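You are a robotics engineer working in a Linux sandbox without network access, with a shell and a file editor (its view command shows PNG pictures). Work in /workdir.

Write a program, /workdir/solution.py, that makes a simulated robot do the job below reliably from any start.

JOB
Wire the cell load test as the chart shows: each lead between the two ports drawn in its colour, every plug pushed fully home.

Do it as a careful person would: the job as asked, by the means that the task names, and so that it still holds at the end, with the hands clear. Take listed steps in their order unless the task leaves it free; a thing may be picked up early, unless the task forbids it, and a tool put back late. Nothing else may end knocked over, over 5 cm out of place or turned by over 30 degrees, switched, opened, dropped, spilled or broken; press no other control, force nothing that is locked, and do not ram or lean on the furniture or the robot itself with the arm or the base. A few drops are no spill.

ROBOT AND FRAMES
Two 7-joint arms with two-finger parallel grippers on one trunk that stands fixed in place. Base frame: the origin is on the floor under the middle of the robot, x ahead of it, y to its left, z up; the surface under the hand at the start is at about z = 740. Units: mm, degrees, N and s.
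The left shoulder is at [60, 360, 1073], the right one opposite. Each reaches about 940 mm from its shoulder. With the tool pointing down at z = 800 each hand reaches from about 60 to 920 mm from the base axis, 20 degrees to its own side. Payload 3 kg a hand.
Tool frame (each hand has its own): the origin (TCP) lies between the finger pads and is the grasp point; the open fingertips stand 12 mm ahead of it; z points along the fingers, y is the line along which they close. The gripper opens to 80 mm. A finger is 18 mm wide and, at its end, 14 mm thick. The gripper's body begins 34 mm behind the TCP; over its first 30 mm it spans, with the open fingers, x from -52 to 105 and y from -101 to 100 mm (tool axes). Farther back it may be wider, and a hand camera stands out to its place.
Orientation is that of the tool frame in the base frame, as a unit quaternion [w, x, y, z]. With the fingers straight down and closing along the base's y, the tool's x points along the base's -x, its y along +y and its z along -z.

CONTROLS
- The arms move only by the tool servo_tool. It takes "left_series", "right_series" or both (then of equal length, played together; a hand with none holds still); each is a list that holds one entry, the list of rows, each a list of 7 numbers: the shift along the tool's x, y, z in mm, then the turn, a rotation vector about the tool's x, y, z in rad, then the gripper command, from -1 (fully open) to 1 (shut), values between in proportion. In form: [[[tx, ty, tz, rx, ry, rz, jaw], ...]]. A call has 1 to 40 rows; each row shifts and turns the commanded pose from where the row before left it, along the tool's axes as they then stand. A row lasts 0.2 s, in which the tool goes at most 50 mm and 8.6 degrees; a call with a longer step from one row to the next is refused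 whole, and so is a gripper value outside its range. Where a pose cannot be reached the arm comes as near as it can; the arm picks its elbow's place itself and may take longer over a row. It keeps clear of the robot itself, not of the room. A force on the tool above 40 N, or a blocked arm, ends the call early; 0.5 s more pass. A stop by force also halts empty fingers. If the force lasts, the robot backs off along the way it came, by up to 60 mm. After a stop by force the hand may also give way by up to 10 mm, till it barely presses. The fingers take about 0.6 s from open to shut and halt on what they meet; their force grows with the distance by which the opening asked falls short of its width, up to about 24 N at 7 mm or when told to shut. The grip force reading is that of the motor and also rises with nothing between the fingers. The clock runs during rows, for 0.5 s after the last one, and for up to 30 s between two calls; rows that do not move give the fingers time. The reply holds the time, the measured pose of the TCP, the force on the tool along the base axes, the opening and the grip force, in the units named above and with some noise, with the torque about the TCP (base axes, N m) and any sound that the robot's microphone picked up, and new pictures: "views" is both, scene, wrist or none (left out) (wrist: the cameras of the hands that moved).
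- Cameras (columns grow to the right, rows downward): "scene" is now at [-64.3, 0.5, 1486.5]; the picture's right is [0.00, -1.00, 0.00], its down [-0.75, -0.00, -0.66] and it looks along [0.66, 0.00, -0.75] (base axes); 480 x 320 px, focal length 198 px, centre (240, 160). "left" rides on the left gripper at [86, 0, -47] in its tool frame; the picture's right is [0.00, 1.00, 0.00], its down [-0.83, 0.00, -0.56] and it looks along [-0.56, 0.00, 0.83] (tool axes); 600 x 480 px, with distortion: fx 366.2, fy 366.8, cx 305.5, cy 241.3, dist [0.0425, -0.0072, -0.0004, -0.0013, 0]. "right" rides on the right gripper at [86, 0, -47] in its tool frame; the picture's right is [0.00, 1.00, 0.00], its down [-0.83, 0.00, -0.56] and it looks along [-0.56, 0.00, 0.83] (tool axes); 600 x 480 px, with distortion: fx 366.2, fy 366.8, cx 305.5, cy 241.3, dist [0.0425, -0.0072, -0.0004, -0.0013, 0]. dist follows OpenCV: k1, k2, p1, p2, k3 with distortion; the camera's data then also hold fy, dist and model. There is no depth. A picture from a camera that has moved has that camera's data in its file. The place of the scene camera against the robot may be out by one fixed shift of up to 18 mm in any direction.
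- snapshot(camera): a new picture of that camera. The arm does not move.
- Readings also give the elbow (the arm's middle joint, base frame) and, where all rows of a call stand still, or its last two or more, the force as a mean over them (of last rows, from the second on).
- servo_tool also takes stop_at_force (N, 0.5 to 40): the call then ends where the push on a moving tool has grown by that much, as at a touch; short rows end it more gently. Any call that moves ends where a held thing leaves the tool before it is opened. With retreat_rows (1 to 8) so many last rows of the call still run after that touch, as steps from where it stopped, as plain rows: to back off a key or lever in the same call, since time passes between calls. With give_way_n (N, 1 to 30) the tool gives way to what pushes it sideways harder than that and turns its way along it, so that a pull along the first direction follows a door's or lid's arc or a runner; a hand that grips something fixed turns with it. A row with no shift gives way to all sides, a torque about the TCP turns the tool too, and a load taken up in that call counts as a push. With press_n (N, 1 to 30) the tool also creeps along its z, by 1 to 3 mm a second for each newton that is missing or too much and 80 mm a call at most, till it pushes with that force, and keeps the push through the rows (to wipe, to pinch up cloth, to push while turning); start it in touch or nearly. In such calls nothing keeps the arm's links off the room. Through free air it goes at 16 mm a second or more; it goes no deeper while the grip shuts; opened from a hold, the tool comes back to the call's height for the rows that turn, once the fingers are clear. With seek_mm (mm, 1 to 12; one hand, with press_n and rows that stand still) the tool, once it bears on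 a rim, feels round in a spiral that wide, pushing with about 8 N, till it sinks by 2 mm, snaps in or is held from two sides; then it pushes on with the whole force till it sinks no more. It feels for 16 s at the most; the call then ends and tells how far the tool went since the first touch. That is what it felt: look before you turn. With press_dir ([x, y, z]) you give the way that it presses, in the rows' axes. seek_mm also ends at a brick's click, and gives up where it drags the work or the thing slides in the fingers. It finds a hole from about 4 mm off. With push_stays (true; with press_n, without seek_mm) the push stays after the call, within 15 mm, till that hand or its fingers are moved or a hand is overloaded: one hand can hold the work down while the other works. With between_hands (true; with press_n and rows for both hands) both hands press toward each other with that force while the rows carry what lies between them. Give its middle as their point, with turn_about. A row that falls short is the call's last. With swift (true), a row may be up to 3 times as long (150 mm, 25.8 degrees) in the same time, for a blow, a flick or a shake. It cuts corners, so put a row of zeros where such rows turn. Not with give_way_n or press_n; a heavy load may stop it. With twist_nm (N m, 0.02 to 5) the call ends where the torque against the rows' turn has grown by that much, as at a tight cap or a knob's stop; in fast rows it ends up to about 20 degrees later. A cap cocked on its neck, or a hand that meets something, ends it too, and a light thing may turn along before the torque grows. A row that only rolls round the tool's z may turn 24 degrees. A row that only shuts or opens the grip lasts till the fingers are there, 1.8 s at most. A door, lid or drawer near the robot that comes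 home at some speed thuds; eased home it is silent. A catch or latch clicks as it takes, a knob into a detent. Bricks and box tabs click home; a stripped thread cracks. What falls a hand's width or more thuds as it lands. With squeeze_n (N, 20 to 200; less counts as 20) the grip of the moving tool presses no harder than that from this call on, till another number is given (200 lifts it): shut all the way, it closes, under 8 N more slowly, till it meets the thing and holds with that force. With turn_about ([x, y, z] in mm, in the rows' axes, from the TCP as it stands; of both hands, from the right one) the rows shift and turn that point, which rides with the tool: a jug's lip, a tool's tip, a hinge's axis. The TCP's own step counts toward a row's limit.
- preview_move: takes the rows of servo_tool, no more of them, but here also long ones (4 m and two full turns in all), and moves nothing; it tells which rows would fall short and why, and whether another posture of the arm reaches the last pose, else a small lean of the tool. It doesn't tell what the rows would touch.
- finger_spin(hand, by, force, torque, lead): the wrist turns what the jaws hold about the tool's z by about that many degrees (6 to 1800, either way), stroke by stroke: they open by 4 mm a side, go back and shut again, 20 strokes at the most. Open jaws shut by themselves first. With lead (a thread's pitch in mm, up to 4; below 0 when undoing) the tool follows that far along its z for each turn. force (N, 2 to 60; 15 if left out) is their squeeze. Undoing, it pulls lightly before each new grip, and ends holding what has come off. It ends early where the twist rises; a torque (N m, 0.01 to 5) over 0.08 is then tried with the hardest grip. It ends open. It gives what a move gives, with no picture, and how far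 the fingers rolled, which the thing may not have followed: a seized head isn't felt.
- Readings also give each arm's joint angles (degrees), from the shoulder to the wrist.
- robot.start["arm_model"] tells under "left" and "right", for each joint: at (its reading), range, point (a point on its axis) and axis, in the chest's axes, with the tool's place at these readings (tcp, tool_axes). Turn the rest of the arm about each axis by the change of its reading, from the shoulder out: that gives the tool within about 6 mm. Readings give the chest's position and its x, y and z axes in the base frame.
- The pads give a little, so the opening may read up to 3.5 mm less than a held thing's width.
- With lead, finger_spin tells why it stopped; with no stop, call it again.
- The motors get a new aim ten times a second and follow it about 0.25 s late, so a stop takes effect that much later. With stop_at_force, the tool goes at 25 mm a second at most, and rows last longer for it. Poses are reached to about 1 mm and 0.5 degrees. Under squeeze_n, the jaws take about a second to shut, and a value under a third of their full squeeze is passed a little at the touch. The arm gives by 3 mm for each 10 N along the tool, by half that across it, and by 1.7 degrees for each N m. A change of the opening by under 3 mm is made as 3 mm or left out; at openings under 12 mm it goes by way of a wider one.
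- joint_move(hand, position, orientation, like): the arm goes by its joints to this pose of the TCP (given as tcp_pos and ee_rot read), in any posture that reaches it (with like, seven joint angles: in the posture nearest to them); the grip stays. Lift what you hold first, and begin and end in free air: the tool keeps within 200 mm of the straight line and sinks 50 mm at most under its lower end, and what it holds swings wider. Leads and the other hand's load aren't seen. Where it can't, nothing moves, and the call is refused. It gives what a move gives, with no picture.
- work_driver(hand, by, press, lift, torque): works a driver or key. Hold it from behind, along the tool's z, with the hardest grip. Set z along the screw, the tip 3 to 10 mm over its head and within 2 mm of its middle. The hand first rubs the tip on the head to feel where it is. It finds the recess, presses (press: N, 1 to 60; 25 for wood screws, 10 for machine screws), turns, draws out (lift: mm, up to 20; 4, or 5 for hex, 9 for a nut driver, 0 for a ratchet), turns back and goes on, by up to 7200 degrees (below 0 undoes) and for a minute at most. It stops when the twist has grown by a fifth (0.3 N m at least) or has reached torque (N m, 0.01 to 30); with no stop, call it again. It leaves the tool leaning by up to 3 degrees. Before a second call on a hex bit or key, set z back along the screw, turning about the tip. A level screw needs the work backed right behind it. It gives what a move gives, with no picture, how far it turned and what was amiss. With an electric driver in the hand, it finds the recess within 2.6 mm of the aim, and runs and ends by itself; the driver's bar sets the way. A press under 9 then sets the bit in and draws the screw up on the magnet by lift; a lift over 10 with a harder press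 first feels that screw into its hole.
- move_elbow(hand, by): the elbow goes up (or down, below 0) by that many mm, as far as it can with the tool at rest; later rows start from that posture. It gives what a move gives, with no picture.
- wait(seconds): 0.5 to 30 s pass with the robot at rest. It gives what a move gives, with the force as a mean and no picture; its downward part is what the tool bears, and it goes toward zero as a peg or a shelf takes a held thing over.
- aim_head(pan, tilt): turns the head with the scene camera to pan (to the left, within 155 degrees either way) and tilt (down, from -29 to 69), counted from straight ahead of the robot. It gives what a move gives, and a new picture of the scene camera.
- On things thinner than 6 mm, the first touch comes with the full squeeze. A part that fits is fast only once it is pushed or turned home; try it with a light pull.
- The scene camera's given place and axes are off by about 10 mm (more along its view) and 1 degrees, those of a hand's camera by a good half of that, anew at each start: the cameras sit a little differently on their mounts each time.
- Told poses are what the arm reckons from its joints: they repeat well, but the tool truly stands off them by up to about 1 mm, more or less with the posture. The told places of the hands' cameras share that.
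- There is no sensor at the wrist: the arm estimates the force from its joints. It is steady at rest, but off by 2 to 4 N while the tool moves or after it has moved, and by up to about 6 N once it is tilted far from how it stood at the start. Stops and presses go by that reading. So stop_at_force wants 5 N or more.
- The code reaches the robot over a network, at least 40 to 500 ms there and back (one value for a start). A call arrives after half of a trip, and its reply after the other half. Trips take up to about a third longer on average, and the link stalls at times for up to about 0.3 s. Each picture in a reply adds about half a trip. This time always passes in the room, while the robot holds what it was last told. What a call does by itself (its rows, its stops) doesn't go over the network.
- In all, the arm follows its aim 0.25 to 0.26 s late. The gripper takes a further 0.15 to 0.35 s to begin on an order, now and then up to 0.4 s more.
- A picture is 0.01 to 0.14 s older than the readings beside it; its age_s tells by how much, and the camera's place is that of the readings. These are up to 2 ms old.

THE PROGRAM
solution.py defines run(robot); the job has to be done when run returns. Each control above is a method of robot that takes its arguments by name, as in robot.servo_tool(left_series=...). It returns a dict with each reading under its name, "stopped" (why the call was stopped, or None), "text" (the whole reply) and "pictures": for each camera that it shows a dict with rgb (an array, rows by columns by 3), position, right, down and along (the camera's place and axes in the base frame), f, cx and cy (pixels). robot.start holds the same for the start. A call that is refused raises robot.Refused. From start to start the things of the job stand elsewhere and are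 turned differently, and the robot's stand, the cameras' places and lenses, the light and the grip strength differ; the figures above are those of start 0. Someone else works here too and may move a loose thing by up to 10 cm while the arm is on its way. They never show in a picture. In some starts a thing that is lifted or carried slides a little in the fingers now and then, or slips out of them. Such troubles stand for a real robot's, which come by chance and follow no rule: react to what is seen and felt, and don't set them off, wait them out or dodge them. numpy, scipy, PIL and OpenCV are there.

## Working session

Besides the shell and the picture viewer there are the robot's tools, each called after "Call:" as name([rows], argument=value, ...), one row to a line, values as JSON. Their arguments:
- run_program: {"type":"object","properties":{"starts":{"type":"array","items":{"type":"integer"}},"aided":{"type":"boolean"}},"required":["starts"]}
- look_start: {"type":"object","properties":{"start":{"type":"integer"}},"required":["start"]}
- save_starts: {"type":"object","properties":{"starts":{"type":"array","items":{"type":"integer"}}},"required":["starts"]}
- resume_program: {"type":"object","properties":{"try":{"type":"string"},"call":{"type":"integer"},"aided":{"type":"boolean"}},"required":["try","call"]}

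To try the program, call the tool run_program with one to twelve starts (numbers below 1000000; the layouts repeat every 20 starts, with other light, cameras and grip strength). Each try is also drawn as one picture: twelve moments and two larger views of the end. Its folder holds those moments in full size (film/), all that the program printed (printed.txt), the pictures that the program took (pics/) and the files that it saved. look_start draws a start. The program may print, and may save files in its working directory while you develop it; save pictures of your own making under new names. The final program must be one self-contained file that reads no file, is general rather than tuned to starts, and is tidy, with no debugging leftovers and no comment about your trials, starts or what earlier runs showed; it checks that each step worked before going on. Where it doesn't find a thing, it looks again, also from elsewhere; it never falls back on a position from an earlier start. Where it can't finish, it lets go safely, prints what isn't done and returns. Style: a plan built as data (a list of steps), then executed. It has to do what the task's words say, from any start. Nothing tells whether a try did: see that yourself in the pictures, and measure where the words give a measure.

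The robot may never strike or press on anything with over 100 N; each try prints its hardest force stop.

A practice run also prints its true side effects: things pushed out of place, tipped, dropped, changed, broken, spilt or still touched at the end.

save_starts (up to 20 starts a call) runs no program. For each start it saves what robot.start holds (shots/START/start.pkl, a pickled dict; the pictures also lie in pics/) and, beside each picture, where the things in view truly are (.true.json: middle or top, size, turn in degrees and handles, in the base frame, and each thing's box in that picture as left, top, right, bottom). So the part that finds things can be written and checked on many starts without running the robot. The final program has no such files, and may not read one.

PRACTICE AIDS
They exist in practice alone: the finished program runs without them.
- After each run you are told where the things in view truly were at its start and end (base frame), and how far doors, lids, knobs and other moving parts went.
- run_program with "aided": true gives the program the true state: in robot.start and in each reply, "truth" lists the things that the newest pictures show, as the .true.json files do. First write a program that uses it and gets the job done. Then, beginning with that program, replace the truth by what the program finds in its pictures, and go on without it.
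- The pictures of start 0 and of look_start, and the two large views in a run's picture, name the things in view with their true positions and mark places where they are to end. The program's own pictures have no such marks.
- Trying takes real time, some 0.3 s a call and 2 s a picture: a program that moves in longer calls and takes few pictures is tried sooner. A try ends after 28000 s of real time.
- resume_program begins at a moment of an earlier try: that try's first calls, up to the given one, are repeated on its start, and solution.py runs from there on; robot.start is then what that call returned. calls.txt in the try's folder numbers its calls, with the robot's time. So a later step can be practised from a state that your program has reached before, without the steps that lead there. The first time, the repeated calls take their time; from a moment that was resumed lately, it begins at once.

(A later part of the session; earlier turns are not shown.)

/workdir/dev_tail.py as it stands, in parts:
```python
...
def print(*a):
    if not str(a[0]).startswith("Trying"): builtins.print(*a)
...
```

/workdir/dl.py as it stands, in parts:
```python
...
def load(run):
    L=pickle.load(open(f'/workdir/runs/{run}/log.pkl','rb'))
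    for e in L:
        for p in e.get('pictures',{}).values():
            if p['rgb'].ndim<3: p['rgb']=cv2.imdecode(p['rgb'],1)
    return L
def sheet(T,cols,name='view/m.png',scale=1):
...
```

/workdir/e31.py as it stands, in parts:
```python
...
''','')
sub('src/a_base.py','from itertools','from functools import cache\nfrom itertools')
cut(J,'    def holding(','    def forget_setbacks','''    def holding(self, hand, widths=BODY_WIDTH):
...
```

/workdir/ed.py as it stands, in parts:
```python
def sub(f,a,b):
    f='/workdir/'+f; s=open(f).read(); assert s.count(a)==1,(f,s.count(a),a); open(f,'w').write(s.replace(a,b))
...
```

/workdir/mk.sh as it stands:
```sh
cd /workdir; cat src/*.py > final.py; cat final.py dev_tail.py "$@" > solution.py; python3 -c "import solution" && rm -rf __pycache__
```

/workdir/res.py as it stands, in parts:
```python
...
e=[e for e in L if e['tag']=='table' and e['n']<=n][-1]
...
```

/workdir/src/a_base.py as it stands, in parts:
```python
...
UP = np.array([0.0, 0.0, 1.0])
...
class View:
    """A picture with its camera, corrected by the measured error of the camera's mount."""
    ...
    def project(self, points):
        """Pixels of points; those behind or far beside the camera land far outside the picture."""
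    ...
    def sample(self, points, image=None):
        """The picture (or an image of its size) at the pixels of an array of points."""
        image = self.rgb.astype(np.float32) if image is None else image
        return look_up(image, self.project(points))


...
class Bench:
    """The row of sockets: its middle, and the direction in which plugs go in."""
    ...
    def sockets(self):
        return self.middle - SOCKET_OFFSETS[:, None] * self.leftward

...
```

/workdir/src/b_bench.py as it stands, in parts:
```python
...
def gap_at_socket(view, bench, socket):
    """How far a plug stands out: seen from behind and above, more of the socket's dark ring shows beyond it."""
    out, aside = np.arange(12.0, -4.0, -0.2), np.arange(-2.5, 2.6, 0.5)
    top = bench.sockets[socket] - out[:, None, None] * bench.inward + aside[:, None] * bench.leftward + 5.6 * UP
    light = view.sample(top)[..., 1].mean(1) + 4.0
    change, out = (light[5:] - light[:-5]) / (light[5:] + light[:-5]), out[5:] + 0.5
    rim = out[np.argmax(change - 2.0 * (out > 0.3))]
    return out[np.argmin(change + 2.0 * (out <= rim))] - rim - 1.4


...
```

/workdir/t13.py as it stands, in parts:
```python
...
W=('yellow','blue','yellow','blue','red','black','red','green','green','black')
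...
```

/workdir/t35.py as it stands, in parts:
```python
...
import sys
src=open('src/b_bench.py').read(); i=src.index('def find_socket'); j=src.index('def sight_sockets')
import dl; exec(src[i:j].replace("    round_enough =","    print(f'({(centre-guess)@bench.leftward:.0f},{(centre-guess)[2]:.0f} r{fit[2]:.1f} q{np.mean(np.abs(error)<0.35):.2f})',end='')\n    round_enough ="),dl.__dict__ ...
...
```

```bash
cd /workdir && cat src/f_job.py; cat dev_tail.py; cat t40.py
```

```text
# ---------------------------------------------------------------- doing the job

MOST_MOVES = 60
BODY_WIDTH, CORD_WIDTH = (10.0, 12.8), (0.8, 7.5)      # what the opening reads when they are held
APPROACH = 27.0
DROOPS = (0.0, 12.0)        # a plug lies flat, or on its pin when the cord lifts its tail
HIGHEST_CARRY = 220.0
CLEAR_Z = TABLE_Z + 170.0

# Views of the socket row for a camera's calibration: offset to the hand's side, distance, yaw, tilt.
CALIBRATION_VIEWS = ((170, 230, 0, 30), (120, 190, -35, 12), (60, 170, 0, 0), (120, 190, 35, 12),
                     (40, 220, 0, 30), (170, 160, 0, 5), (100, 190, -20, 30), (100, 190, 20, 0))
# Views of the mat: the point looked at (out, to the hand's side), distance, tilt.
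SURVEY_VIEWS = ((140, 135, 360, -20), (210, 190, 330, -30), (90, 140, 280, -8))


def nearest_hand(point):
    return min(HANDS, key=lambda hand: stretch(hand, point, FINGERS_DOWN))


class Job:
    """The steps that a plan is made of."""

    def __init__(self, robot):
        self.rig = Rig(robot)
        self.bench = None
        self.rows = {}
        self.wiring = None
        self.plugged = set()
        self.home = set()
        self.tried = Counter()
        self.setbacks = []
        self.planner = None

    def do(self, step):
        self.tried[step.action, step.colour] += 1
        getattr(self, step.action)(*step.arguments)

    # -- getting ready

    def locate_bench(self):
        """Finds the socket row roughly, for each hand by its own camera as far as that sees it."""
        rig, best = self.rig, {hand: (None, 0.0) for hand in HANDS}
        for x, y in ((500.0, -35.0), (560.0, -120.0), (540.0, 60.0), (450.0, -35.0)):
            rig.move_both({hand: [(np.array([x, y + 165.0 * SIDE[hand], 1060.0]), attitude())] for hand in HANDS}, rest=1)
            best = {hand: max(best[hand], find_bench(rig.look(hand)), key=lambda found: found[1]) for hand in HANDS}
            self.bench, score = max(best.values(), key=lambda found: found[1])
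            if score > 6.5:
                break
        if score < 4.5:
            raise Trouble("the instruments were not found")
        for hand, (row, score) in best.items():
            self.rows[hand] = row if score > 4.5 and length(row.middle - self.bench.middle) < 35.0 else self.bench

    def park(self, hand):
        place = np.array([420.0, 430.0 * SIDE[hand], 1050.0])
        if self.rig.miss(hand, place) > 10.0:
            self.rig.move(hand, (place, attitude()))

    def calibrate(self, hand):
        """Measures the camera's mount, and the socket row as this hand will meet it."""
        self.park(OTHER[hand])
        pictures = []
        for shift in (0.0, 45.0):
            for left, distance, yaw, tilt in CALIBRATION_VIEWS:
                target = self.bench.place(0.0, SIDE[hand] * (left + shift), SOCKET_Z)
                self.rig.move(hand, camera_pose(target, distance, self.bench.yaw + yaw, tilt), rest=1)
                pictures.append(self.rig.look(hand).picture)
            for guess in (self.rows[hand], self.bench):
                mount, row, misfit = fit_mount(pictures, guess)
                if misfit < 0.7:
                    self.rig.mount[hand], self.rows[hand], self.bench = mount, row, row
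                    self.park(hand)
                    return
        raise Trouble(f"the {hand} camera could not be calibrated")

    def study_chart(self):
        """Reads the chart until two views agree."""
        readings = []
        for hand, distance, left in product(HANDS, (400.0, 360.0), (0.0, 30.0)):
            self.park(OTHER[hand])
            target = self.bench.place(-190.0, SIDE[hand] * left, 900.0)
            self.rig.move(hand, camera_pose(target, distance, self.bench.yaw, 35.0), rest=1)
            reading = read_chart(self.rig.look(hand))
            if reading is not None and reading in readings:
                self.wiring = reading
                self.park(hand)
                return
            readings.append(reading)
        raise Trouble("the chart could not be read")

    # -- looking at the leads

    def survey(self):
        """Looks at the mat with both hands, and again from elsewhere while a plug is missing."""
        scenes = []
        for out, left, distance, tilt in SURVEY_VIEWS:
            for hand in sorted(HANDS, key=lambda hand: self.rig.pose(hand)[0][2]):
                target = self.bench.place(out, SIDE[hand] * left, TABLE_Z)
                self.rig.set_opening(hand, 80.0)
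                self.rig.move(hand, camera_pose(target, distance, self.bench.yaw, tilt), rest=1)
            scenes += [Scene(self.rig.look(hand), self.bench) for hand in HANDS]
            table = Table(scenes, self.bench, self.wiring, self.plugged, self.setbacks)
            if not table.missing():
                break
        self.plugged = set(table.seated)
        self.home &= self.plugged
        self.planner = Planner(table, self.tried)
        return table

    def inspect(self):
        """Looks closely at the plugs in their sockets, each time from another side; notes those that stand out."""
        yaw = self.bench.yaw + (0.0, 10.0, -10.0)[self.tried["inspect"] % 3]
        self.tried["inspect"] += 1
        for hand, pair in product(HANDS, range(0, len(SOCKET_NAMES), 2)):
            sockets = {pair, pair + 1} & self.plugged
            middle = self.rows[hand].sockets[pair:pair + 2].mean(0) - 20.0 * self.bench.inward
            if sockets and hand == nearest_hand(middle):
                self.park(OTHER[hand])
                self.rig.move(hand, camera_pose(middle, 160.0, yaw, 0.0), rest=1)
                view = self.rig.look(hand)
                self.home -= {socket for socket in sockets if gap_at_socket(view, self.rows[hand], socket)
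                              > (1.5 if self.tried["push", socket] else 0.7)}

    # -- handling a plug

    def reach_down(self, hand, position, axes):
        """Lowers the open fingers onto a place, feeling for anything in the way."""
        rig, above = self.rig, (position + 30.0 * UP, axes)
        rig.move(hand, above, step=25.0, rest=1)
        if rig.miss(hand, above[0]) > 3.0 or rig.turn_miss(hand, axes) > 3.0:
            raise Trouble("the hand does not get there")
        if not rig.move(hand, (position, axes), step=5.0, rest=1, stop_at_force=8.0) or rig.miss(hand, position) > 2.0:
            raise Trouble("something is in the way of the fingers")

    def let_go(self, hand):
        """Opens the fingers a little and lifts them clear; a cord that has caught one of them is given slack."""
        rig, width = self.rig, 21.0
        for attempt in range(8):
            rig.grip(hand, width)
            here, axes = rig.pose(hand)
            if rig.move(hand, (at_height(here, max(here[2], CLEAR_Z)), axes), step=15.0, stop_at_force=11.0):
                return
            here = rig.pose(hand)[0]
            if attempt and here[2] > SOCKET_Z + 35.0:
                width += 9.0
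                slack = here + 20.0 * unit(rig.force(hand) - 0.5 * UP)
                rig.move(hand, (slack, axes), step=10.0, stop_at_force=11.0)

    def holding(self, hand, widths=BODY_WIDTH):
        return widths[0] < self.rig.opening(hand) < widths[1]

    def forget_setbacks(self, plug):
        self.setbacks = [failed for failed in self.setbacks if failed.colour != plug.colour]

    def pick_up(self, plug, first, suits):
        """Takes a plug after a last close look, by the best grasp that suits; gives that grasp."""
        rig, hand = self.rig, first.hand
        self.park(OTHER[hand])
        rig.set_opening(hand, first.opening)
        rig.move(hand, (at_height(first.jaws.centre, HOVER_Z), attitude(first.jaws.yaw, first.tilt, first.roll)), rest=1)
        scene = Scene(rig.look(hand), self.bench)
        found = scene.locate(plug)
        if found is None:
            self.setbacks.append(plug)
            raise Trouble(f"the {plug.colour} plug is not where it was seen")
        grasps = find_grasps(scene, self.bench, found, self.planner.table.others(plug), self.setbacks)
        grasp = next((grasp for grasp in grasps if grasp.hand == hand and grasp.clutter.sum() < 1.3 and suits(grasp)), first)
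        self.setbacks.append(grasp.jaws)
        if grasp is first and length(found.centre - plug.centre) > 4.0:
            raise Trouble(f"no room for the fingers at the {plug.colour} plug")
        rig.set_opening(hand, grasp.opening)
        axes = attitude(grasp.jaws.yaw, grasp.tilt, grasp.roll)
        self.reach_down(hand, grasp.jaws.centre, axes)
        rig.grip(hand, 0.0)
        if not self.holding(hand):
            raise Trouble(f"the fingers did not close on the {plug.colour} plug alone")
        back = hooked_length(scene, found)
        if back:
            rig.move(hand, (grasp.jaws.point(-back) + 3.0 * UP, axes), step=10.0, stop_at_force=9.0)
        return grasp

    def take_seated(self, socket, hand=None):
        """Takes hold of a plug in its socket, with this hand if it reaches; gives the grasp."""
        if hand is None or stretch(hand, self.bench.sockets[socket], attitude(self.bench.yaw, 6.0)) > LONGEST_STRETCH:
            hand = nearest_hand(self.bench.sockets[socket])
        home = seated_plug(self.rows[hand], socket, self.wiring[socket])
        along = (-7.0, -12.0, -3.0)[self.tried["take", socket] % 3]
        self.tried["take", socket] += 1
        jaws = replace(home, centre=home.point(along) + (GRASP_Z - LYING_Z) * UP)
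        grasp, axes = Grasp(hand, jaws, along, 6.0, 0.0, 21.0, np.zeros(len(COLOURS)), 0.0), attitude(home.yaw, 6.0)
        self.park(OTHER[hand])
        self.rig.set_opening(hand, grasp.opening)
        self.rig.move(hand, (at_height(jaws.centre, HOVER_Z + 20.0), axes))
        self.reach_down(hand, jaws.centre, axes)
        if self.rig.grip(hand, 0.0) < BODY_WIDTH[0]:
            self.plugged.discard(socket)
        if not self.holding(hand):
            raise Trouble(f"no hold on the plug in {SOCKET_NAMES[socket]}")
        return grasp

    def pull_out(self, socket, hand=None):
        """Unplugs a plug and keeps hold of it; gives the grasp."""
        grasp = self.take_seated(socket, hand)
        self.home.discard(socket)
        free = grasp.jaws.point(-APPROACH), self.rig.pose(grasp.hand)[1]
        if not self.rig.move(grasp.hand, free, step=5.0, stop_at_force=25.0) or not self.holding(grasp.hand):
            raise Trouble(f"the plug in {SOCKET_NAMES[socket]} does not come out")
        self.plugged.discard(socket)
        return grasp

    def carry(self, grasp, goal, partner):
        """Takes the held plug to above a goal, so high that its cord clears the others; False if held back."""
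        rig, hand = self.rig, grasp.hand
        here, there, yaw = rig.pose(hand)[0], grasp.place(goal), rig.yaw(hand)
        path = [(at_height(here, max(here[2], HOVER_Z - 15.0)), yaw)]
        highest = np.clip(0.9 * length(there - here), 80.0, HIGHEST_CARRY)
        for part in (0.08, 0.3, 0.5, 0.7, 0.88):
            place = here + part * (there - here)
            span = length((place - partner.centre)[:2]) if partner else 0.0
            height = np.clip(np.sqrt(max(SLACK_REACH ** 2 - span ** 2, 0.0)), 80.0, highest)
            path.append((at_height(place, TABLE_Z + height), yaw + part * (goal.yaw - yaw)))
        path += [(at_height(there, HOVER_Z - 5.0), goal.yaw), (there + 12.0 * UP, goal.yaw)]
        done = rig.move(hand, *[(place, attitude(yaw, grasp.tilt)) for place, yaw in path], step=30.0, stop_at_force=9.0)
        if not self.holding(hand):
            raise Trouble(f"the {grasp.jaws.colour} plug slipped out")
        return done and rig.miss(hand, path[-1][0]) < 4.0

    def lay_down(self, grasp, spot, roll=0.0):
        place, axes = grasp.place(spot), attitude(spot.yaw, grasp.tilt, roll)
        self.rig.move(grasp.hand, (place + 14.0 * UP, axes), (place + 0.5 * UP, axes), step=5.0, rest=1, stop_at_force=8.0)
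        self.let_go(grasp.hand)

    def haul(self, grasp, goal, partner):
        """Carries the held plug to a goal, or else back to where it lay."""
        if not self.carry(grasp, goal, partner):
            start = replace(grasp.jaws, centre=at_height(grasp.jaws.point(-grasp.along), LYING_Z))
            self.carry(grasp, start, partner)
            self.lay_down(grasp, start, grasp.roll)
            self.setbacks.append(grasp.jaws)
            raise Trouble(f"the {start.colour} lead was held back")

    def put_away(self, grasp, spot, partner):
        self.haul(grasp, replace(spot, centre=spot.point(-RUN_UP) + 4.0 * UP), partner)
        self.lay_down(grasp, spot)

    def press(self, hand, force, rows, **options):
        """Pushes the held plug toward the panel; True if it was heard to snap home."""
        self.rig.press(hand, self.bench.inward, force, rows, **options)
        return "snap" in self.rig.heard

    def insert(self, grasp, socket, droop):
        """Pushes the held plug into a socket, allowing for a pin that droops by this angle; False if it misses."""
        rig, hand = self.rig, grasp.hand
        home = seated_plug(self.rows[hand], socket)
        axes, pivot = attitude(home.yaw, grasp.tilt + droop), home.point(BODY_HALF - 3.0)
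        place = pivot + axes @ attitude(home.yaw, grasp.tilt).T @ (grasp.place(home) - pivot)
        before = place - APPROACH * self.bench.inward
        rig.move(hand, (before, axes), step=6.0, rest=1, stop_at_force=9.0)
        rig.heard = ""
        rig.move(hand, (place, axes), step=4.0, stop_at_force=12.0)
        snapped = "snap" in rig.heard or self.press(hand, 24.0, 4, seek_mm=5.0)
        if snapped:
            self.press(hand, 22.0, 4)
        elif (place - rig.pose(hand)[0]) @ self.bench.inward < 9.0:
            snapped = self.press(hand, 30.0, 10)
        if not snapped:
            rig.move(hand, (before, axes), step=6.0, stop_at_force=25.0)
        if snapped or not self.holding(hand):
            self.plugged.add(socket)
        return socket in self.plugged

    # -- the moves

    def draw(self, plug):
        """Slides a plug along the mat by its cord, out from under loops and into the open."""
        rig, draw = self.rig, self.planner.draws[plug]
        hand, hold, end = draw.hand, draw.hold, draw.end
        axes = attitude(hold.yaw)
        self.setbacks.append(hold)
        self.park(OTHER[hand])
        rig.set_opening(hand, CORD_OPENING)
        rig.move(hand, (at_height(hold.centre, HOVER_Z), axes), rest=1)
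        hold = Scene(rig.look(hand), self.bench).locate_cord(hold)
        if hold is None:
            raise Trouble(f"the {plug.colour} cord is not where it was seen")
        self.reach_down(hand, hold.centre, axes)
        rig.grip(hand, 0.0)
        if not self.holding(hand, CORD_WIDTH):
            raise Trouble(f"the fingers did not close on the {plug.colour} cord")
        path = [(place + 6.0 * UP, axes) for place in (hold.centre + 0.1 * (end - hold.centre), end)]
        if not rig.move(hand, *path, step=20.0, stop_at_force=9.0):
            raise Trouble(f"the {plug.colour} lead was held back")
        self.forget_setbacks(plug)
        self.let_go(hand)

    def shift(self, plug, socket):
        """Lays a plug elsewhere on the mat."""
        grasps = self.planner.grasps[plug]
        if not grasps:
            self.setbacks.append(plug)
            raise Trouble(f"the {plug.colour} plug is out of reach")
        first = next((grasp for grasp in grasps if grasp.clutter.sum() < 1.0), grasps[0])
        spot = self.planner.choose_spot(plug, socket, first)
        grasp = self.pick_up(plug, first, lambda grasp: grasp.reaches(self.bench, spot))
        self.put_away(grasp, spot, self.planner.table.partner(plug))
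        self.forget_setbacks(plug)

    def plug_in(self, plug, socket):
        partner = self.planner.table.partner(plug)
        first = next(grasp for grasp in self.planner.direct[plug, socket] if grasp.clutter.sum() < 1.0)
        grasp = self.pick_up(plug, first, lambda grasp: grasp.can_insert(self.bench, socket))
        home = seated_plug(self.rows[grasp.hand], socket)
        self.haul(grasp, replace(home, centre=home.point(-APPROACH)), partner)
        if not any(self.insert(grasp, socket, droop) for droop in DROOPS):
            self.tried["miss", plug.colour] += 1
            self.put_away(grasp, self.planner.choose_spot(plug, socket, grasp), partner)
            raise Trouble(f"the {plug.colour} plug did not snap into {SOCKET_NAMES[socket]}")
        del self.tried["miss", plug.colour], self.tried["push", socket]
        self.forget_setbacks(plug)
        self.let_go(grasp.hand)
        if "snap" in self.rig.heard and "pop" not in self.rig.heard:
            self.home.add(socket)

    def push_home(self, socket):
        """Takes a plug that may stand out of its socket afresh and pushes it in."""
        self.tried["push", socket] += 1
        hand = self.take_seated(socket).hand
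        self.press(hand, 30.0, 10)
        self.let_go(hand)
        self.home.add(socket)

    def unlink(self, socket):
        """Frees a lead that is caught up: unplugs this end, and draws the lead through by the other if that is in."""
        seated = self.planner.table.seated
        other = next((plug for end, plug in seated.items() if end != socket and plug.colour == self.wiring[socket]), None)
        if other is not None:
            grasp, home = self.pull_out(socket), seated_plug(self.bench, socket)
            self.lay_down(grasp, replace(home, centre=at_height(home.point(-60.0), LYING_Z)))
        self.tow(other or seated[socket])

    def tow(self, plug):
        """Draws a lead out into the open by one plug, when its other one is hidden, hemmed in or under a loop."""
        rig, planner = self.rig, self.planner
        socket = next((socket for socket, seated in planner.table.seated.items() if seated is plug), None)
        hand = planner.towing_hands[plug]
        if socket is None:
            first = min(planner.grasps[plug], key=lambda grasp: (grasp.clutter.sum() >= 1.0, grasp.hand != hand))
            grasp = self.pick_up(plug, first, lambda grasp: True)
        else:
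            grasp = self.pull_out(socket, hand)
        foot, spot = planner.choose_tow(plug, grasp)
        here, yaw, away = rig.pose(grasp.hand)[0], rig.yaw(grasp.hand), self.bench.yaw - 140.0 * SIDE[grasp.hand]
        # The pin keeps pointing away from the pull, so that the cord is not kinked behind the plug.
        path = [(at_height(here + part * (foot - here), TABLE_Z + height), attitude(yaw + part * (away - yaw), tilt))
                for part, height, tilt in ((0.0, 80.0, grasp.tilt), (0.5, 110.0, grasp.tilt), (1.0, 140.0, 15.0),
                                           (1.0, TOW_HEIGHT, 45.0))]
        rig.move(grasp.hand, *path, step=30.0, stop_at_force=12.0)
        self.forget_setbacks(plug)
        del self.tried["miss", plug.colour]
        above = grasp.place(spot) + 50.0 * UP, attitude(spot.yaw, grasp.tilt)
        if not rig.move(grasp.hand, above, step=30.0, stop_at_force=9.0):
            spot = replace(spot, centre=at_height(rig.pose(grasp.hand)[0], LYING_Z), yaw=rig.yaw(grasp.hand))
        self.lay_down(grasp, spot)

    # -- the whole

    def next_steps(self):
        """The plan for what is left to do, from a fresh look."""
        self.survey()
        moves = self.planner.plan()
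        if not moves:
            self.inspect()
        for socket in self.plugged - self.home:
            if self.tried["push", socket] < 2:
                moves.insert(0, Step("push_home", (socket,), self.wiring[socket]))
            elif self.tried["unlink", self.wiring[socket]] < 3:
                moves.insert(0, Step("unlink", (socket,), self.wiring[socket]))
        return moves

    def wire(self):
        """Does the first step of the plan and plans anew, since every move shifts other leads a little."""
        for _ in range(MOST_MOVES):
            steps = self.next_steps()
            if not steps:
                return
            try:
                self.do(steps[0])
            except Trouble as trouble:
                print(f"Trying again: {trouble}.")
                self.hands_up()
        raise Trouble("too many moves were needed")

    def hands_up(self):
        """Sets down whatever is held and lifts the hands clear."""
        for hand in HANDS:
            (here, axes), shut = self.rig.pose(hand), self.rig.jaw[hand] == 1.0
            if shut and self.rig.opening(hand) > CORD_WIDTH[0] and here[2] > HOVER_Z - 30.0:
                self.rig.move(hand, (at_height(here, GRASP_Z + 5.0), axes), step=10.0, stop_at_force=8.0)
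            if shut or here[2] < HOVER_Z - 10.0:
                self.let_go(hand)

    def withdraw(self):
        self.hands_up()
        for hand in sorted(HANDS, key=lambda hand: self.rig.pose(hand)[0][2]):
            self.park(hand)


PLAN = [Step("locate_bench"), Step("calibrate", ("right",)), Step("calibrate", ("left",)),
        Step("study_chart"), Step("wire")]


def run(robot):
    job = Job(robot)
    try:
        for step in PLAN:
            job.do(step)
    except (Trouble, robot.Refused) as trouble:
        print(f"Stopped: {trouble}.")
    job.withdraw()
    undone = [name for socket, name in enumerate(SOCKET_NAMES) if socket not in job.home]
    print(f"Not done: {', '.join(undone)}." if undone else "All ten plugs are home as the chart shows.")

# ======== development harness
import pickle, os, time, traceback, builtins
np.set_printoptions(precision=1,suppress=True,linewidth=200)
TRACE=[]
def note(*a): TRACE.append(' '.join(str(x) for x in a))
class Spy:
    """records every reply"""
    def __init__(s,robot): s._r=robot; s.log=[]; s.start=robot.start; s.Refused=robot.Refused; s.tag=''; s.truth=robot.start.get('truth'); s.n=0
    def __getattr__(s,n):
        f=getattr(s._r,n)
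        def g(**k):
            r=f(**k); s.n+=1; e={a:b for a,b in r.items() if a!='text'}; e['tag']=s.tag; e['ctl']=n; e['n']=s.n
            if 'pictures' in e: e['pictures']={h:{**p,'rgb':cv2.imencode('.png',p['rgb'])[1]} for h,p in e['pictures'].items()}
            s.log.append(e)
            if r.get('truth'): s.truth=r['truth']
            if r.get('stopped') or r.get('heard'): note('     #',s.n,s.tag,(r.get('stopped') or '').split('): ')[-1][:40],'|',r.get('heard'))
            return r
        return g
    def save(s):
        pickle.dump(s.log,open('log.pkl','wb')); open('trace.txt','w').write('\n'.join(TRACE)+'\n')
SPY=[None]
def true_plugs():
    return [(t['name'].split()[0],np.array(t['centre'])-8.5*heading(t['yaw']+90),wrap(t['yaw']+90),t.get('tilt')) for t in (SPY[0].truth or []) if 'test plug' in t['name']]
def P(job,p): return f'{p.colour}({job.bench.out(p.centre):.0f},{job.bench.left(p.centre):.0f},{p.yaw:.0f})'
def wrapm(cls,name,before=None,after=None):
    f=getattr(cls,name)
    def g(self,*a,**k):
        old=SPY[0].tag; SPY[0].tag=name
        if before: before(self,*a,**k)
        try: r=f(self,*a,**k)
        except Trouble as t:
            if name=='do':
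                note('   TROUBLE',t)
                if sum('TROUBLE' in x for x in TRACE)>12: raise RuntimeError('too many troubles')
            raise
        finally: SPY[0].tag=old
        if after: after(self,r,*a,**k)
        return r
    setattr(cls,name,g)
def b_do(job,step):
    note(f'[{SPY[0].n} t={job.rig.reply["time_s"]:.0f}]',step.action,*[P(job,a) if isinstance(a,Plug) else a for a in step.arguments[:2]])
def a_survey(job,tb):
    px=lambda p:(float(job.bench.left(p)),float(job.bench.out(p)))
    SPY[0].log.append(dict(tag='table',n=SPY[0].n,mount=dict(job.rig.mount),bench=(job.bench.middle,job.bench.yaw),rows={h:(b.middle,b.yaw) for h,b in job.rows.items()},plugged=set(job.plugged),plugs=[(p.colour,p.centre,p.yaw,p.score) for p in tb.plugs()],setbacks=[(p.colour,p.centre,p.yaw) for p in job.setbacks]))
    if tb.missing(): note('   MISSING',tb.missing())
def a_next(job,steps): note('   plan',' '.join(f'{x.action[:2]}-{x.arguments[0].colour[:3] if isinstance(x.arguments[0],Plug) else x.arguments[0]}{x.arguments[1] if len(x.arguments)>1 else ""}' for x in steps))
def inhand(job,hand,colour,label):
    if not SPY[0].start.get('truth'): return
    old=SPY[0].tag; SPY[0].tag='inhand'; job.rig.look(hand); SPY[0].tag=old
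    pos,ax=job.rig.pose(hand); T=[t for t in true_plugs() if t[0]==colour]
    if T:
        t=min(T,key=lambda t:length(t[1]-pos)); y=job.rig.yaw(hand); d=t[1]-pos
        note('   ',label,'a,s,z',np.array([d@heading(y),d@heading(y+90),d[2]]),'yaw',round(wrap(t[2]-y),1),'tilt',t[3],'w',job.rig.opening(hand))
def a_pick(job,g,plug,first,suits):
    note('    grasp',g.hand[0],'along',g.along,'tilt',g.tilt,f'roll{g.roll:.0f}' if g.roll else '','clutter',round(float(g.clutter.sum()),1),'FIRST' if g is first else '',f'w{job.rig.opening(g.hand)}',f'back{job.rig.miss(g.hand,g.jaws.centre):.0f}' if job.rig.miss(g.hand,g.jaws.centre)>5 else '')
def a_carry(job,r,grasp,goal,partner):
    note('    carried',P(job,goal),r); inhand(job,grasp.hand,grasp.jaws.colour,'held')
def a_press(job,r,hand,force,rows,**k): note('    press',force,r,'out',round(float(job.rows[hand].out(job.rig.pose(hand)[0])),1))
def a_stands(sc,r,plug): note('    stands_out',plug.colour,r,[round(float((plug.centre-t[1])@heading(plug.yaw)),1) for t in true_plugs() if length(t[1]-plug.centre)<15])
def a_cal(job,r,hand): note('    mount',job.rig.mount[hand],job.rows[hand])
wrapm(Job,'do',b_do); wrapm(Job,'survey',None,a_survey); wrapm(Job,'next_steps',None,a_next); wrapm(Job,'pick_up',None,a_pick); wrapm(Job,'carry',None,a_carry)
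wrapm(Job,'press',None,a_press); wrapm(Job,'calibrate',None,a_cal)
for n_ in ('inspect','reach_down','let_go','lay_down','pick_up','plug_in'): wrapm(Job,n_)
_gap=gap_at_socket
def gap_at_socket(view,bench,socket):
    g=_gap(view,bench,socket); note('    stands_out',socket,round(float(g),1)); return g
def print(*a):
    if not str(a[0]).startswith("Trying"): builtins.print(*a)
real_run=run
def run(robot):
    SPY[0]=Spy(robot); t0=time.time()
    try: real_run(SPY[0])
    except Exception: note(traceback.format_exc()); print('CRASH',traceback.format_exc()[-150:])
    note('real',round(time.time()-t0)); SPY[0].save()
from dl import *
D=pickle.load(open('seated.pkl','rb'))
for r,s,p,m,row in D:
    g=gap_at_socket(View({**p,'rgb':cv2.imdecode(p['rgb'],1)},m),Bench(*row),s)
    if g>0.7: print(r,s,round(g,1),end=' | ')
```

```bash
cd /workdir && cat t38.py t39.py dl.py; python3 t40.py
```

```text
from dl import *
import sys
from t13 import W
R=[]; D=[]
def front(view,plug):
    steps=np.arange(12.0,-3.0,-0.2)
    top=log_colour(view.sample(plug.point(SEATED_OUT-steps[:,None],np.arange(-2.0,2.1,0.5))+5.6*UP).mean(1))
    change=length(top[5:]-top[:-5]); 
    k=np.argmax(change>max(0.2,0.0))
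    return steps[k+5]
for run in sorted(sum((glob.glob('runs/'+a+'*') for a in sys.argv[1:]),[])):
    L=load(run[5:]); tb=[e for e in L if e['tag']=='table']
    if not tb: continue
    tb=tb[-1]; S=[e for e in L if e.get('ctl')=='servo_tool']
    for a,b,c in zip(S,S[1:],S[2:]):
        if a['tag']=='press' and b['tag']=='let_go' and not c['stopped']:
            h=min(HANDS,key=lambda h:a[h+'_tcp_pos'][2]); R.append((-a[h+'_contact_force'][0],*(np.array(c[h+'_tcp_pos'])-b[h+'_tcp_pos'])[:2]))
    I=[e for e in L if e['tag']=='inspect' and e.get('pictures')][-5:]
    for e in I:
        h=list(e['pictures'])[0]; v=View(e['pictures'][h],tb['mount'][h]); row=Bench(*tb['rows'][h])
        pair=2*np.argmin([abs(row.sockets[k:k+2,1].mean()-v.position[1]) for k in range(0,10,2)])
        for s in (pair,pair+1): D.append((run[5:8]+run[-2:],s,e['pictures'][h],tb['mount'][h],tb['rows'][h]))
R=np.array(R)
for lo,hi in ((0,18),(18,24),(24,28),(28,40)):
    m=(R[:,0]>lo)&(R[:,0]<=hi); print(lo,hi,m.sum(),np.percentile(R[m,1],[0,10,50,90,100]),np.percentile(R[m,2],[0,50,100]))
pickle.dump([(r,s,{**p,'rgb':cv2.imencode('.png',p['rgb'])[1]},m,row) for r,s,p,m,row in D],open('seated.pkl','wb'))
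from dl import *
from t13 import W
D=pickle.load(open('seated.pkl','rb')); rows={c:[] for c in range(10)}
for r,s,p,m,row in D:
    v=View({**p,'rgb':cv2.imdecode(p['rgb'],1)},m); plug=seated_plug(Bench(*row),s,W[s])
    steps=np.arange(10.0,-5.0,-0.125)
    im=v.sample(plug.point(SEATED_OUT-steps[:,None],np.arange(-2.5,2.6,0.125))+5.6*UP); rows[s].append(im[:,::1])
sheet([np.hstack(rows[s][::1][:36]) for s in (0,3,4,5,7,9)],1); print([r for r,s,*_ in D if s==3])
import pickle,cv2,glob,numpy as np
exec(''.join(open(f).read() for f in sorted(glob.glob('/workdir/src/*.py'))))
np.set_printoptions(precision=1,suppress=True,linewidth=200)
def load(run):
    L=pickle.load(open(f'/workdir/runs/{run}/log.pkl','rb'))
    for e in L:
        for p in e.get('pictures',{}).values():
            if p['rgb'].ndim<3: p['rgb']=cv2.imdecode(p['rgb'],1)
    return L
def sheet(T,cols,name='view/m.png',scale=1):
    T=[np.clip(t,0,255).astype(np.uint8) for t in T]
    h=max(t.shape[0] for t in T); w=max(t.shape[1] for t in T)
    T=[np.pad(t,((0,h-t.shape[0]+2),(0,w-t.shape[1]+2),(0,0))) for t in T]
    while len(T)%cols: T.append(T[0]*0)
    im=np.vstack([np.hstack(T[i:i+cols]) for i in range(0,len(T),cols)])
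    if scale!=1: im=cv2.resize(im,None,fx=scale,fy=scale,interpolation=cv2.INTER_AREA if scale<1 else cv2.INTER_CUBIC)
    cv2.imwrite('/workdir/'+name,im[...,::-1]); print(im.shape)
01928 8 0.8 | 01938 4 2.8 | 02032 6 2.0 | 02146 7 0.8 | 02147 4 2.8 | 02147 6 1.0 | 02358 3 1.8 | 
```

```bash
cd /workdir && cat > t41.py <<'E'
from dl import *
from t13 import W
D=pickle.load(open('seated.pkl','rb')); T=[]
want={('01928',8),('01938',4),('02032',6),('02146',7),('02147',4),('02147',6),('02358',3),('02140',4)}
for r,s,p,m,row in D:
    if (r,s) in want:
        v=View({**p,'rgb':cv2.imdecode(p['rgb'],1)},m); b=Bench(*row)
        c=v.project(b.sockets[s]-5*b.inward).astype(int)
        im=cv2.resize(v.rgb[c[1]-40:c[1]+50,c[0]-35:c[0]+35],None,fx=4,fy=4,interpolation=cv2.INTER_CUBIC)
        cv2.putText(im,f'{r} {s} {gap_at_socket(v,b,s):.1f}',(4,16),0,0.55,(255,255,0),1); T.append(im)
        out, aside = np.arange(12.0, -4.0, -0.4), np.arange(-2.5, 2.6, 0.5)
        top = b.sockets[s] - out[:, None, None] * b.inward + aside[:, None] * b.leftward + 5.6 * UP
        x=v.sample(top).mean(1)
        print(r,s); print(' R',x[:,0].round().astype(int)); print(' G',x[:,1].round().astype(int))
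sheet(T,4)
E
python3 t41.py
```

```text
01928 8
 R [35 34 33 33 33 33 33 32 32 32 31 31 31 30 30 29 29 28 28 27 26 26 25 24 24 25 27 29 30 31 31 33 37 40 44 49 55 61 65 67]
 G [98 97 96 95 95 94 93 92 92 91 90 90 89 88 87 86 84 83 81 80 78 76 74 72 70 68 64 56 47 34 22 15 12 14 18 24 33 41 47 51]
01938 4
 R [133 132 131 128 127 127 124 123 123 121 118 116 116 115 113 111 109 106 104 100  98  95  90  83  77  72  71  69  68  66  65  62  59  59  62  66  70  71  73  74]
 G [63 61 60 59 59 59 57 56 55 55 53 52 51 50 49 48 47 45 42 40 38 36 33 27 23 19 18 17 16 15 15 14 16 22 33 45 56 65 71 75]
02032 6
 R [101 101 101 101 101 101 100  98  97  97  95  94  92  91  89  86  83  81  79  76  74  70  67  61  56  51  48  45  43  41  40  38  36  35  34  31  27  25  24  24]
 G [48 48 47 46 46 46 44 43 42 42 41 40 39 38 37 36 34 33 32 30 28 27 25 21 18 15 13 11  9  8  7  7 11 18 27 34 38 41 43 44]
02140 4
 R [124 123 122 120 119 117 116 115 114 113 112 111 110 108 107 105 102 100  97  94  92  89  87  84  81  79  78  77  75  73  68  61  54  50  50  61  71  79  77  77]
 G [56 55 55 53 52 51 50 50 49 48 47 46 45 44 43 41 39 37 35 33 31 29 27 25 23 22 21 20 20 19 15 11  7  9 16 36 55 73 75 78]
02146 7
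 R [27 26 26 25 25 23 22 21 22 22 22 22 22 22 21 20 19 19 20 18 16 15 14 14 14 15 16 18  7  0  0  0  0  0  3  7 15 18 16 15]
 G [94 93 93 92 92 90 88 87 88 89 89 88 87 86 84 82 80 80 79 76 74 72 71 70 68 66 62 58 37 21 11 10 12 14 23 34 47 54 56 56]
02147 4
 R [117 118 118 117 116 115 114 114 112 110 107 107 106 104 102 100  99  95  93  91  89  86  83  80  77  74  72  70  68  66  63  59  55  54  56  63  68  72  73  74]
 G [52 51 51 51 50 50 49 49 47 45 43 43 43 42 40 39 38 36 34 33 32 30 28 26 24 23 22 20 19 18 17 16 15 21 31 47 59 70 74 78]
02147 6
 R [105 105 104 104 103 103 101 100 100  98  96  95  93  92  90  88  86  84  83  80  78  76  74  71  69  66  64  61  60  58  56  53  50  48  45  41  36  32  30  29]
 G [46 45 45 44 44 43 42 40 40 39 39 39 37 36 35 34 33 31 31 29 27 26 25 23 22 21 19 17 16 14 13 13 16 25 34 43 48 51 53 54]
02358 3
 R [34 33 33 32 32 31 31 30 30 30 30 29 28 27 26 25 26 25 25 24 23 22 22 21 22 20 14  2  0  0  1  1  0  1  2 22 46 67 69 69]
 G [75 75 73 73 72 70 70 70 69 70 69 67 66 64 63 62 61 61 59 58 56 55 54 52 51 44 32 12  5  3  4  3  3  4  6 29 55 79 82 83]
(724, 1128, 3)
```

View /workdir/view/m.png

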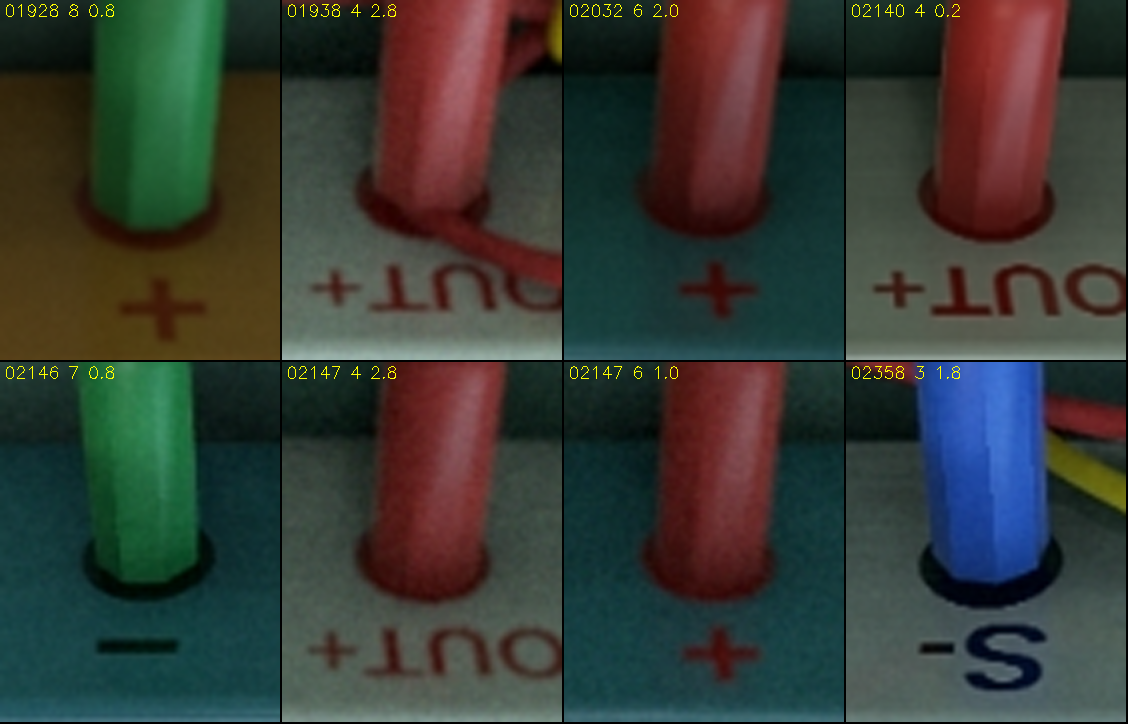

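```bash
cd /workdir && cat > t42.py <<'E'
from dl import *
from t13 import W
D=pickle.load(open('seated.pkl','rb')); R={}
for r,s,p,m,row in D:
    view=View({**p,'rgb':cv2.imdecode(p['rgb'],1)},m); bench=Bench(*row); socket=s
    out, aside = np.arange(12.0, -4.0, -0.2), np.arange(-2.5, 2.6, 0.5)
    top = bench.sockets[socket] - out[:, None, None] * bench.inward + aside[:, None] * bench.leftward + 5.6 * UP
    light = view.sample(top)[..., 1].mean(1) + 4.0
    change, out = (light[5:] - light[:-5]) / (light[5:] + light[:-5]), out[5:] + 0.5
    rim = out[np.argmax(change - 2.0 * (out > 0.3))]
    k=np.argmin(change + 2.0 * (out <= rim))
    R.setdefault(s,[]).append((round(out[k]-rim-1.4,1),round(change[k],2),round(rim,1),r))
for s in sorted(R):
    a=np.array([x[:3] for x in R[s]]); print(s,W[s],len(a),'gap',np.percentile(a[:,0],[0,50,90,100]),'contrast',np.round(np.percentile(a[:,1],[0,50,90,100]),2).tolist(),'rim',np.percentile(a[:,2],[0,50,100]),[x for x in R[s] if x[0]>0.5])
E
python3 t42.py
```

```text
0 yellow 35 gap [-0.2  0.   0.2  0.4] contrast [-0.45, -0.34, -0.25, -0.24] rim [-2.5 -1.9 -1.3] []
1 blue 35 gap [-0.4 -0.2  0.2  0.2] contrast [-0.6, -0.44, -0.29, -0.26] rim [-2.5 -1.9 -1.3] []
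2 yellow 35 gap [-0.2  0.   0.2  0.6] contrast [-0.48, -0.35, -0.25, -0.2] rim [-2.5 -1.9 -0.5] [(np.float64(0.6), np.float32(-0.46), np.float64(-2.3), '02149')]
3 blue 35 gap [-0.4 -0.2 -0.   1.8] contrast [-0.71, -0.48, -0.27, -0.2] rim [-2.3 -1.7 -0.3] [(np.float64(1.8), np.float32(-0.71), np.float64(-2.1), '02358')]
4 red 35 gap [-0.4  0.2  0.2  2.8] contrast [-0.41, -0.26, -0.17, -0.08] rim [-2.1 -1.5 -0.5] [(np.float64(2.8), np.float32(-0.19), np.float64(-1.5), '01938'), (np.float64(2.8), np.float32(-0.08), np.float64(-1.5), '02147')]
5 black 35 gap [-0.4 -0.2 -0.   0.2] contrast [-0.6, -0.33, -0.2, -0.18] rim [-1.9 -1.5 -0.5] []
6 red 35 gap [-0.4  0.2  0.4  2. ] contrast [-0.33, -0.19, -0.13, -0.1] rim [-2.1 -1.5 -0.9] [(np.float64(2.0), np.float32(-0.17), np.float64(-0.9), '02032'), (np.float64(1.0), np.float32(-0.1), np.float64(-1.3), '02147')]
7 green 35 gap [-0.2  0.   0.2  0.8] contrast [-0.55, -0.31, -0.25, -0.19] rim [-2.3 -1.7 -1.3] [(np.float64(0.8), np.float32(-0.55), np.float64(-1.7), '02146')]
8 green 35 gap [-0.4  0.   0.2  0.8] contrast [-0.41, -0.25, -0.18, -0.16] rim [-2.3 -2.1 -1.1] [(np.float64(0.8), np.float32(-0.41), np.float64(-1.9), '01928')]
9 black 35 gap [-0.4 -0.2  0.2  0.2] contrast [-0.54, -0.31, -0.21, -0.15] rim [-2.3 -1.7 -0.7] []
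```

```bash
cd /workdir && python3 - <<'E'
from ed import *
sub('src/b_bench.py' if False else 'src/a_base.py','zzzz','zzzz') if False else None
E
cat ed.py; grep -n "gap_at_socket" src/*.py; cat res.py res_tail.py; tail -30 runs/023_start58/trace.txt
```

```text
def sub(f,a,b):
    f='/workdir/'+f; s=open(f).read(); assert s.count(a)==1,(f,s.count(a),a); open(f,'w').write(s.replace(a,b))
def cut(f,a,b,new):
    f='/workdir/'+f; s=open(f).read(); i=s.index(a); j=s.index(b,i) if b else len(s); open(f,'w').write(s[:i]+new+s[j:])
src/b_bench.py:73:def gap_at_socket(view, bench, socket):
src/f_job.py:124:                self.home -= {socket for socket in sockets if gap_at_socket(view, self.rows[hand], socket)
import sys,pickle,os,numpy as np
run,n=sys.argv[1],int(sys.argv[2])
L=pickle.load(open(f'/workdir/runs/{run}/log.pkl','rb'))
e=[e for e in L if e['tag']=='table' and e['n']<=n][-1]
ls=lambda a:[float(x) for x in a]
open('res_tail.py','w').write(f'''
def restore(job):
    job.bench=Bench(np.array({ls(e['bench'][0])}),{e['bench'][1]})
    job.rows={{h:Bench(np.array(m),y) for h,(m,y) in { {h:(ls(m),y) for h,(m,y) in e['rows'].items()} }.items()}}
    job.rig.mount={{h:np.array(m) for h,m in { {h:ls(m) for h,m in e['mount'].items()} }.items()}}
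    job.wiring=('yellow','blue','yellow','blue','red','black','red','green','green','black')
    job.plugged=set({sorted(e['plugged'])}); job.home=set(job.plugged)
Job.restore=restore
PLAN=[Step('restore'),Step('wire')]
''')
os.system('sh mk.sh res_tail.py '+' '.join(sys.argv[3:]))

def restore(job):
    job.bench=Bench(np.array([775.1040678331236, 12.486342137572171, 764.7796599879391]),0.06815014826397722)
    job.rows={h:Bench(np.array(m),y) for h,(m,y) in {'right': ([775.4488520126962, 11.50091545041735, 765.9060161623022], -0.18122625306110127), 'left': ([775.1040678331236, 12.486342137572171, 764.7796599879391], 0.06815014826397722)}.items()}
    job.rig.mount={h:np.array(m) for h,m in {'left': [-3.1621684130292094, -0.4249222342187982, -3.571416696090384, 0.5143916057252571, -0.19668292326811837, -0.0573067283354287], 'right': [-5.013158223804768, -0.2800812118962208, -1.0347543254618037, -0.9730718210029964, 0.1098705557155189, -0.7027794123720114]}.items()}
    job.wiring=('yellow','blue','yellow','blue','red','black','red','green','green','black')
    job.plugged=set([0, 1, 2, 4, 5, 6, 9]); job.home=set(job.plugged)
Job.restore=restore
PLAN=[Step('restore'),Step('wire')]
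    press 24.0 False out 18.8
     # 373 press  | snap
    press 30.0 True out 11.6
     # 375 let_go the force on the tool changed by as much | None
     # 377 let_go the force on the tool changed by as much | None
    stands_out yellow 0.25 []
    stands_out blue 0.5 []
    stands_out yellow None []
    stands_out blue None []
    stands_out red 0.0 []
    stands_out black -0.5 []
    stands_out red 0.25 []
    stands_out green 0.75 []
    stands_out green -0.25 []
    stands_out black -1.0 []
   plan pu-1
[395 t=1084] push_home 1
    press 30.0 False out 21.7
    stands_out yellow 0.5 []
    stands_out blue 0.25 []
    stands_out yellow None []
    stands_out blue None []
    stands_out red 0.5 []
    stands_out black -0.5 []
    stands_out red -0.25 []
    stands_out green 0.0 []
    stands_out green -0.25 []
    stands_out black -0.25 []
   plan 
real 713
```

```bash
cd /workdir && python3 - <<'E'
from ed import *
sub('src/b_bench.py','''    return out[np.argmin(change + 2.0 * (out <= rim))] - rim - 1.4
''','''    end = np.argmin(change + 2.0 * (out <= rim))
    return out[end] - rim - 1.4 if change[end] < -0.18 else 0.0
''')
E
python3 t40.py; echo; python3 - <<'E'
import pickle
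L=pickle.load(open('/workdir/runs/023_start58/log.pkl','rb'))
print([(e['n'],sorted(e['plugged'])) for e in L if e['tag']=='table'][-3:])
E
python3 res.py 023_start58 384; tail -3 res_tail.py; sed -n 376,386p runs/023_start58/calls.txt | cut -c1-150
```

```text
01928 8 0.8 | 01938 4 2.8 | 02146 7 0.8 | 02358 3 1.8 | 
[(362, [0, 2, 3, 4, 5, 6, 7, 8, 9]), (383, [0, 1, 2, 3, 4, 5, 6, 7, 8, 9]), (407, [0, 1, 2, 3, 4, 5, 6, 7, 8, 9])]
    job.plugged=set([0, 1, 2, 3, 4, 5, 6, 7, 8, 9]); job.home=set(job.plugged)
Job.restore=restore
PLAN=[Step('restore'),Step('wire')]
376 1053.9 s servo_tool
377 1055.1 s servo_tool
378 1056.6 s servo_tool
379 1062.1 s servo_tool
380 1064.6 s servo_tool
381 1067.3 s servo_tool
382 1067.3 s snapshot
383 1067.5 s snapshot
384 1070.9 s servo_tool
385 1072.9 s servo_tool
386 1072.9 s snapshot
```

Call:
resume_program(try="023_start58", call=383)

```text
start 58: the program ran to its end; ended at 1129 s after 40 calls; force stops 0; side effects: none; picture: runs/024_start58/film.png
truly, at the start (base frame, mm): yellow test lead middle [426.0, -63.0, 744.0]; yellow test plug middle [544.0, -74.0, 746.0], turned -108.0 degrees; yellow test plug middle [538.0, -120.0, 746.0], turned -107.0 degrees; blue test lead middle [431.0, -337.0, 743.0]; blue test plug middle [541.0, -283.0, 746.0], turned -76.0 degrees; blue test plug middle [554.0, -333.0, 746.0], turned -76.0 degrees; red test lead middle [473.0, -6.0, 744.0]; red test plug middle [589.0, 36.0, 746.0], turned -81.0 degrees; red test plug middle [596.0, -16.0, 746.0], turned -85.0 degrees; green test lead middle [418.0, 152.0, 743.0]; green test plug middle [539.0, 132.0, 746.0], turned -112.0 degrees; green test plug middle [520.0, 84.0, 746.0], turned -112.0 degrees; black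 test lead middle [430.0, -228.0, 743.0]; black test plug middle [535.0, -164.0, 746.0], turned -71.0 degrees; black test plug middle [552.0, -213.0, 746.0], turned -71.0 degrees; orange director element middle [487.0, -456.0, 753.0], turned -87.0 degrees
truly, at the end (base frame, mm): yellow test lead middle [624.0, 34.0, 761.0]; yellow test plug middle [668.0, 30.0, 766.0], turned 90.0 degrees; yellow test plug middle [668.0, 146.0, 766.0], turned -89.0 degrees; blue test lead middle [562.0, 48.0, 755.0]; blue test plug middle [668.0, -10.0, 766.0], turned -90.0 degrees; blue test plug middle [668.0, 106.0, 766.0], turned -90.0 degrees; red test lead middle [626.0, -48.0, 764.0]; red test plug middle [668.0, -50.0, 766.0], turned 90.0 degrees; red test plug middle [669.0, -166.0, 766.0], turned 90.0 degrees; green test lead middle [630.0, -264.0, 756.0]; green test plug middle [669.0, -282.0, 766.0], turned 90.0 degrees; green test plug middle [669.0, -206.0, 766.0], turned 146.0 degrees; black test lead middle [566.0, -205.0, 752.0]; black test plug middle [669.0, -90.0, 766.0], turned -90.0 degrees; black test plug middle [669.0, -322.0, 766.0], turned -90.0 degrees; orange director element middle [487.0, -456.0, 753.0], turned -87.0 degrees
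All ten plugs are home as the chart shows.
```

```bash
cd /workdir && cat runs/024_start58/trace.txt; sh mk.sh
```

```text
[0 t=1068] restore
[0 t=1068] wire
    stands_out 0 0.2
    stands_out 1 -0.0
    stands_out 2 0.2
    stands_out 3 2.0
    stands_out 4 0.0
    stands_out 5 -0.2
    stands_out 6 0.0
    stands_out 7 -0.2
    stands_out 8 -0.2
    stands_out 9 -0.2
   plan pu-3
[16 t=1086] push_home 3
    press 30.0 False out 18.2
    stands_out 0 -0.0
    stands_out 1 -0.2
    stands_out 2 -0.0
    stands_out 3 -0.0
    stands_out 4 0.2
    stands_out 5 0.2
    stands_out 6 0.0
    stands_out 7 -0.0
    stands_out 8 -0.0
    stands_out 9 -0.2
   plan 
real 39
```

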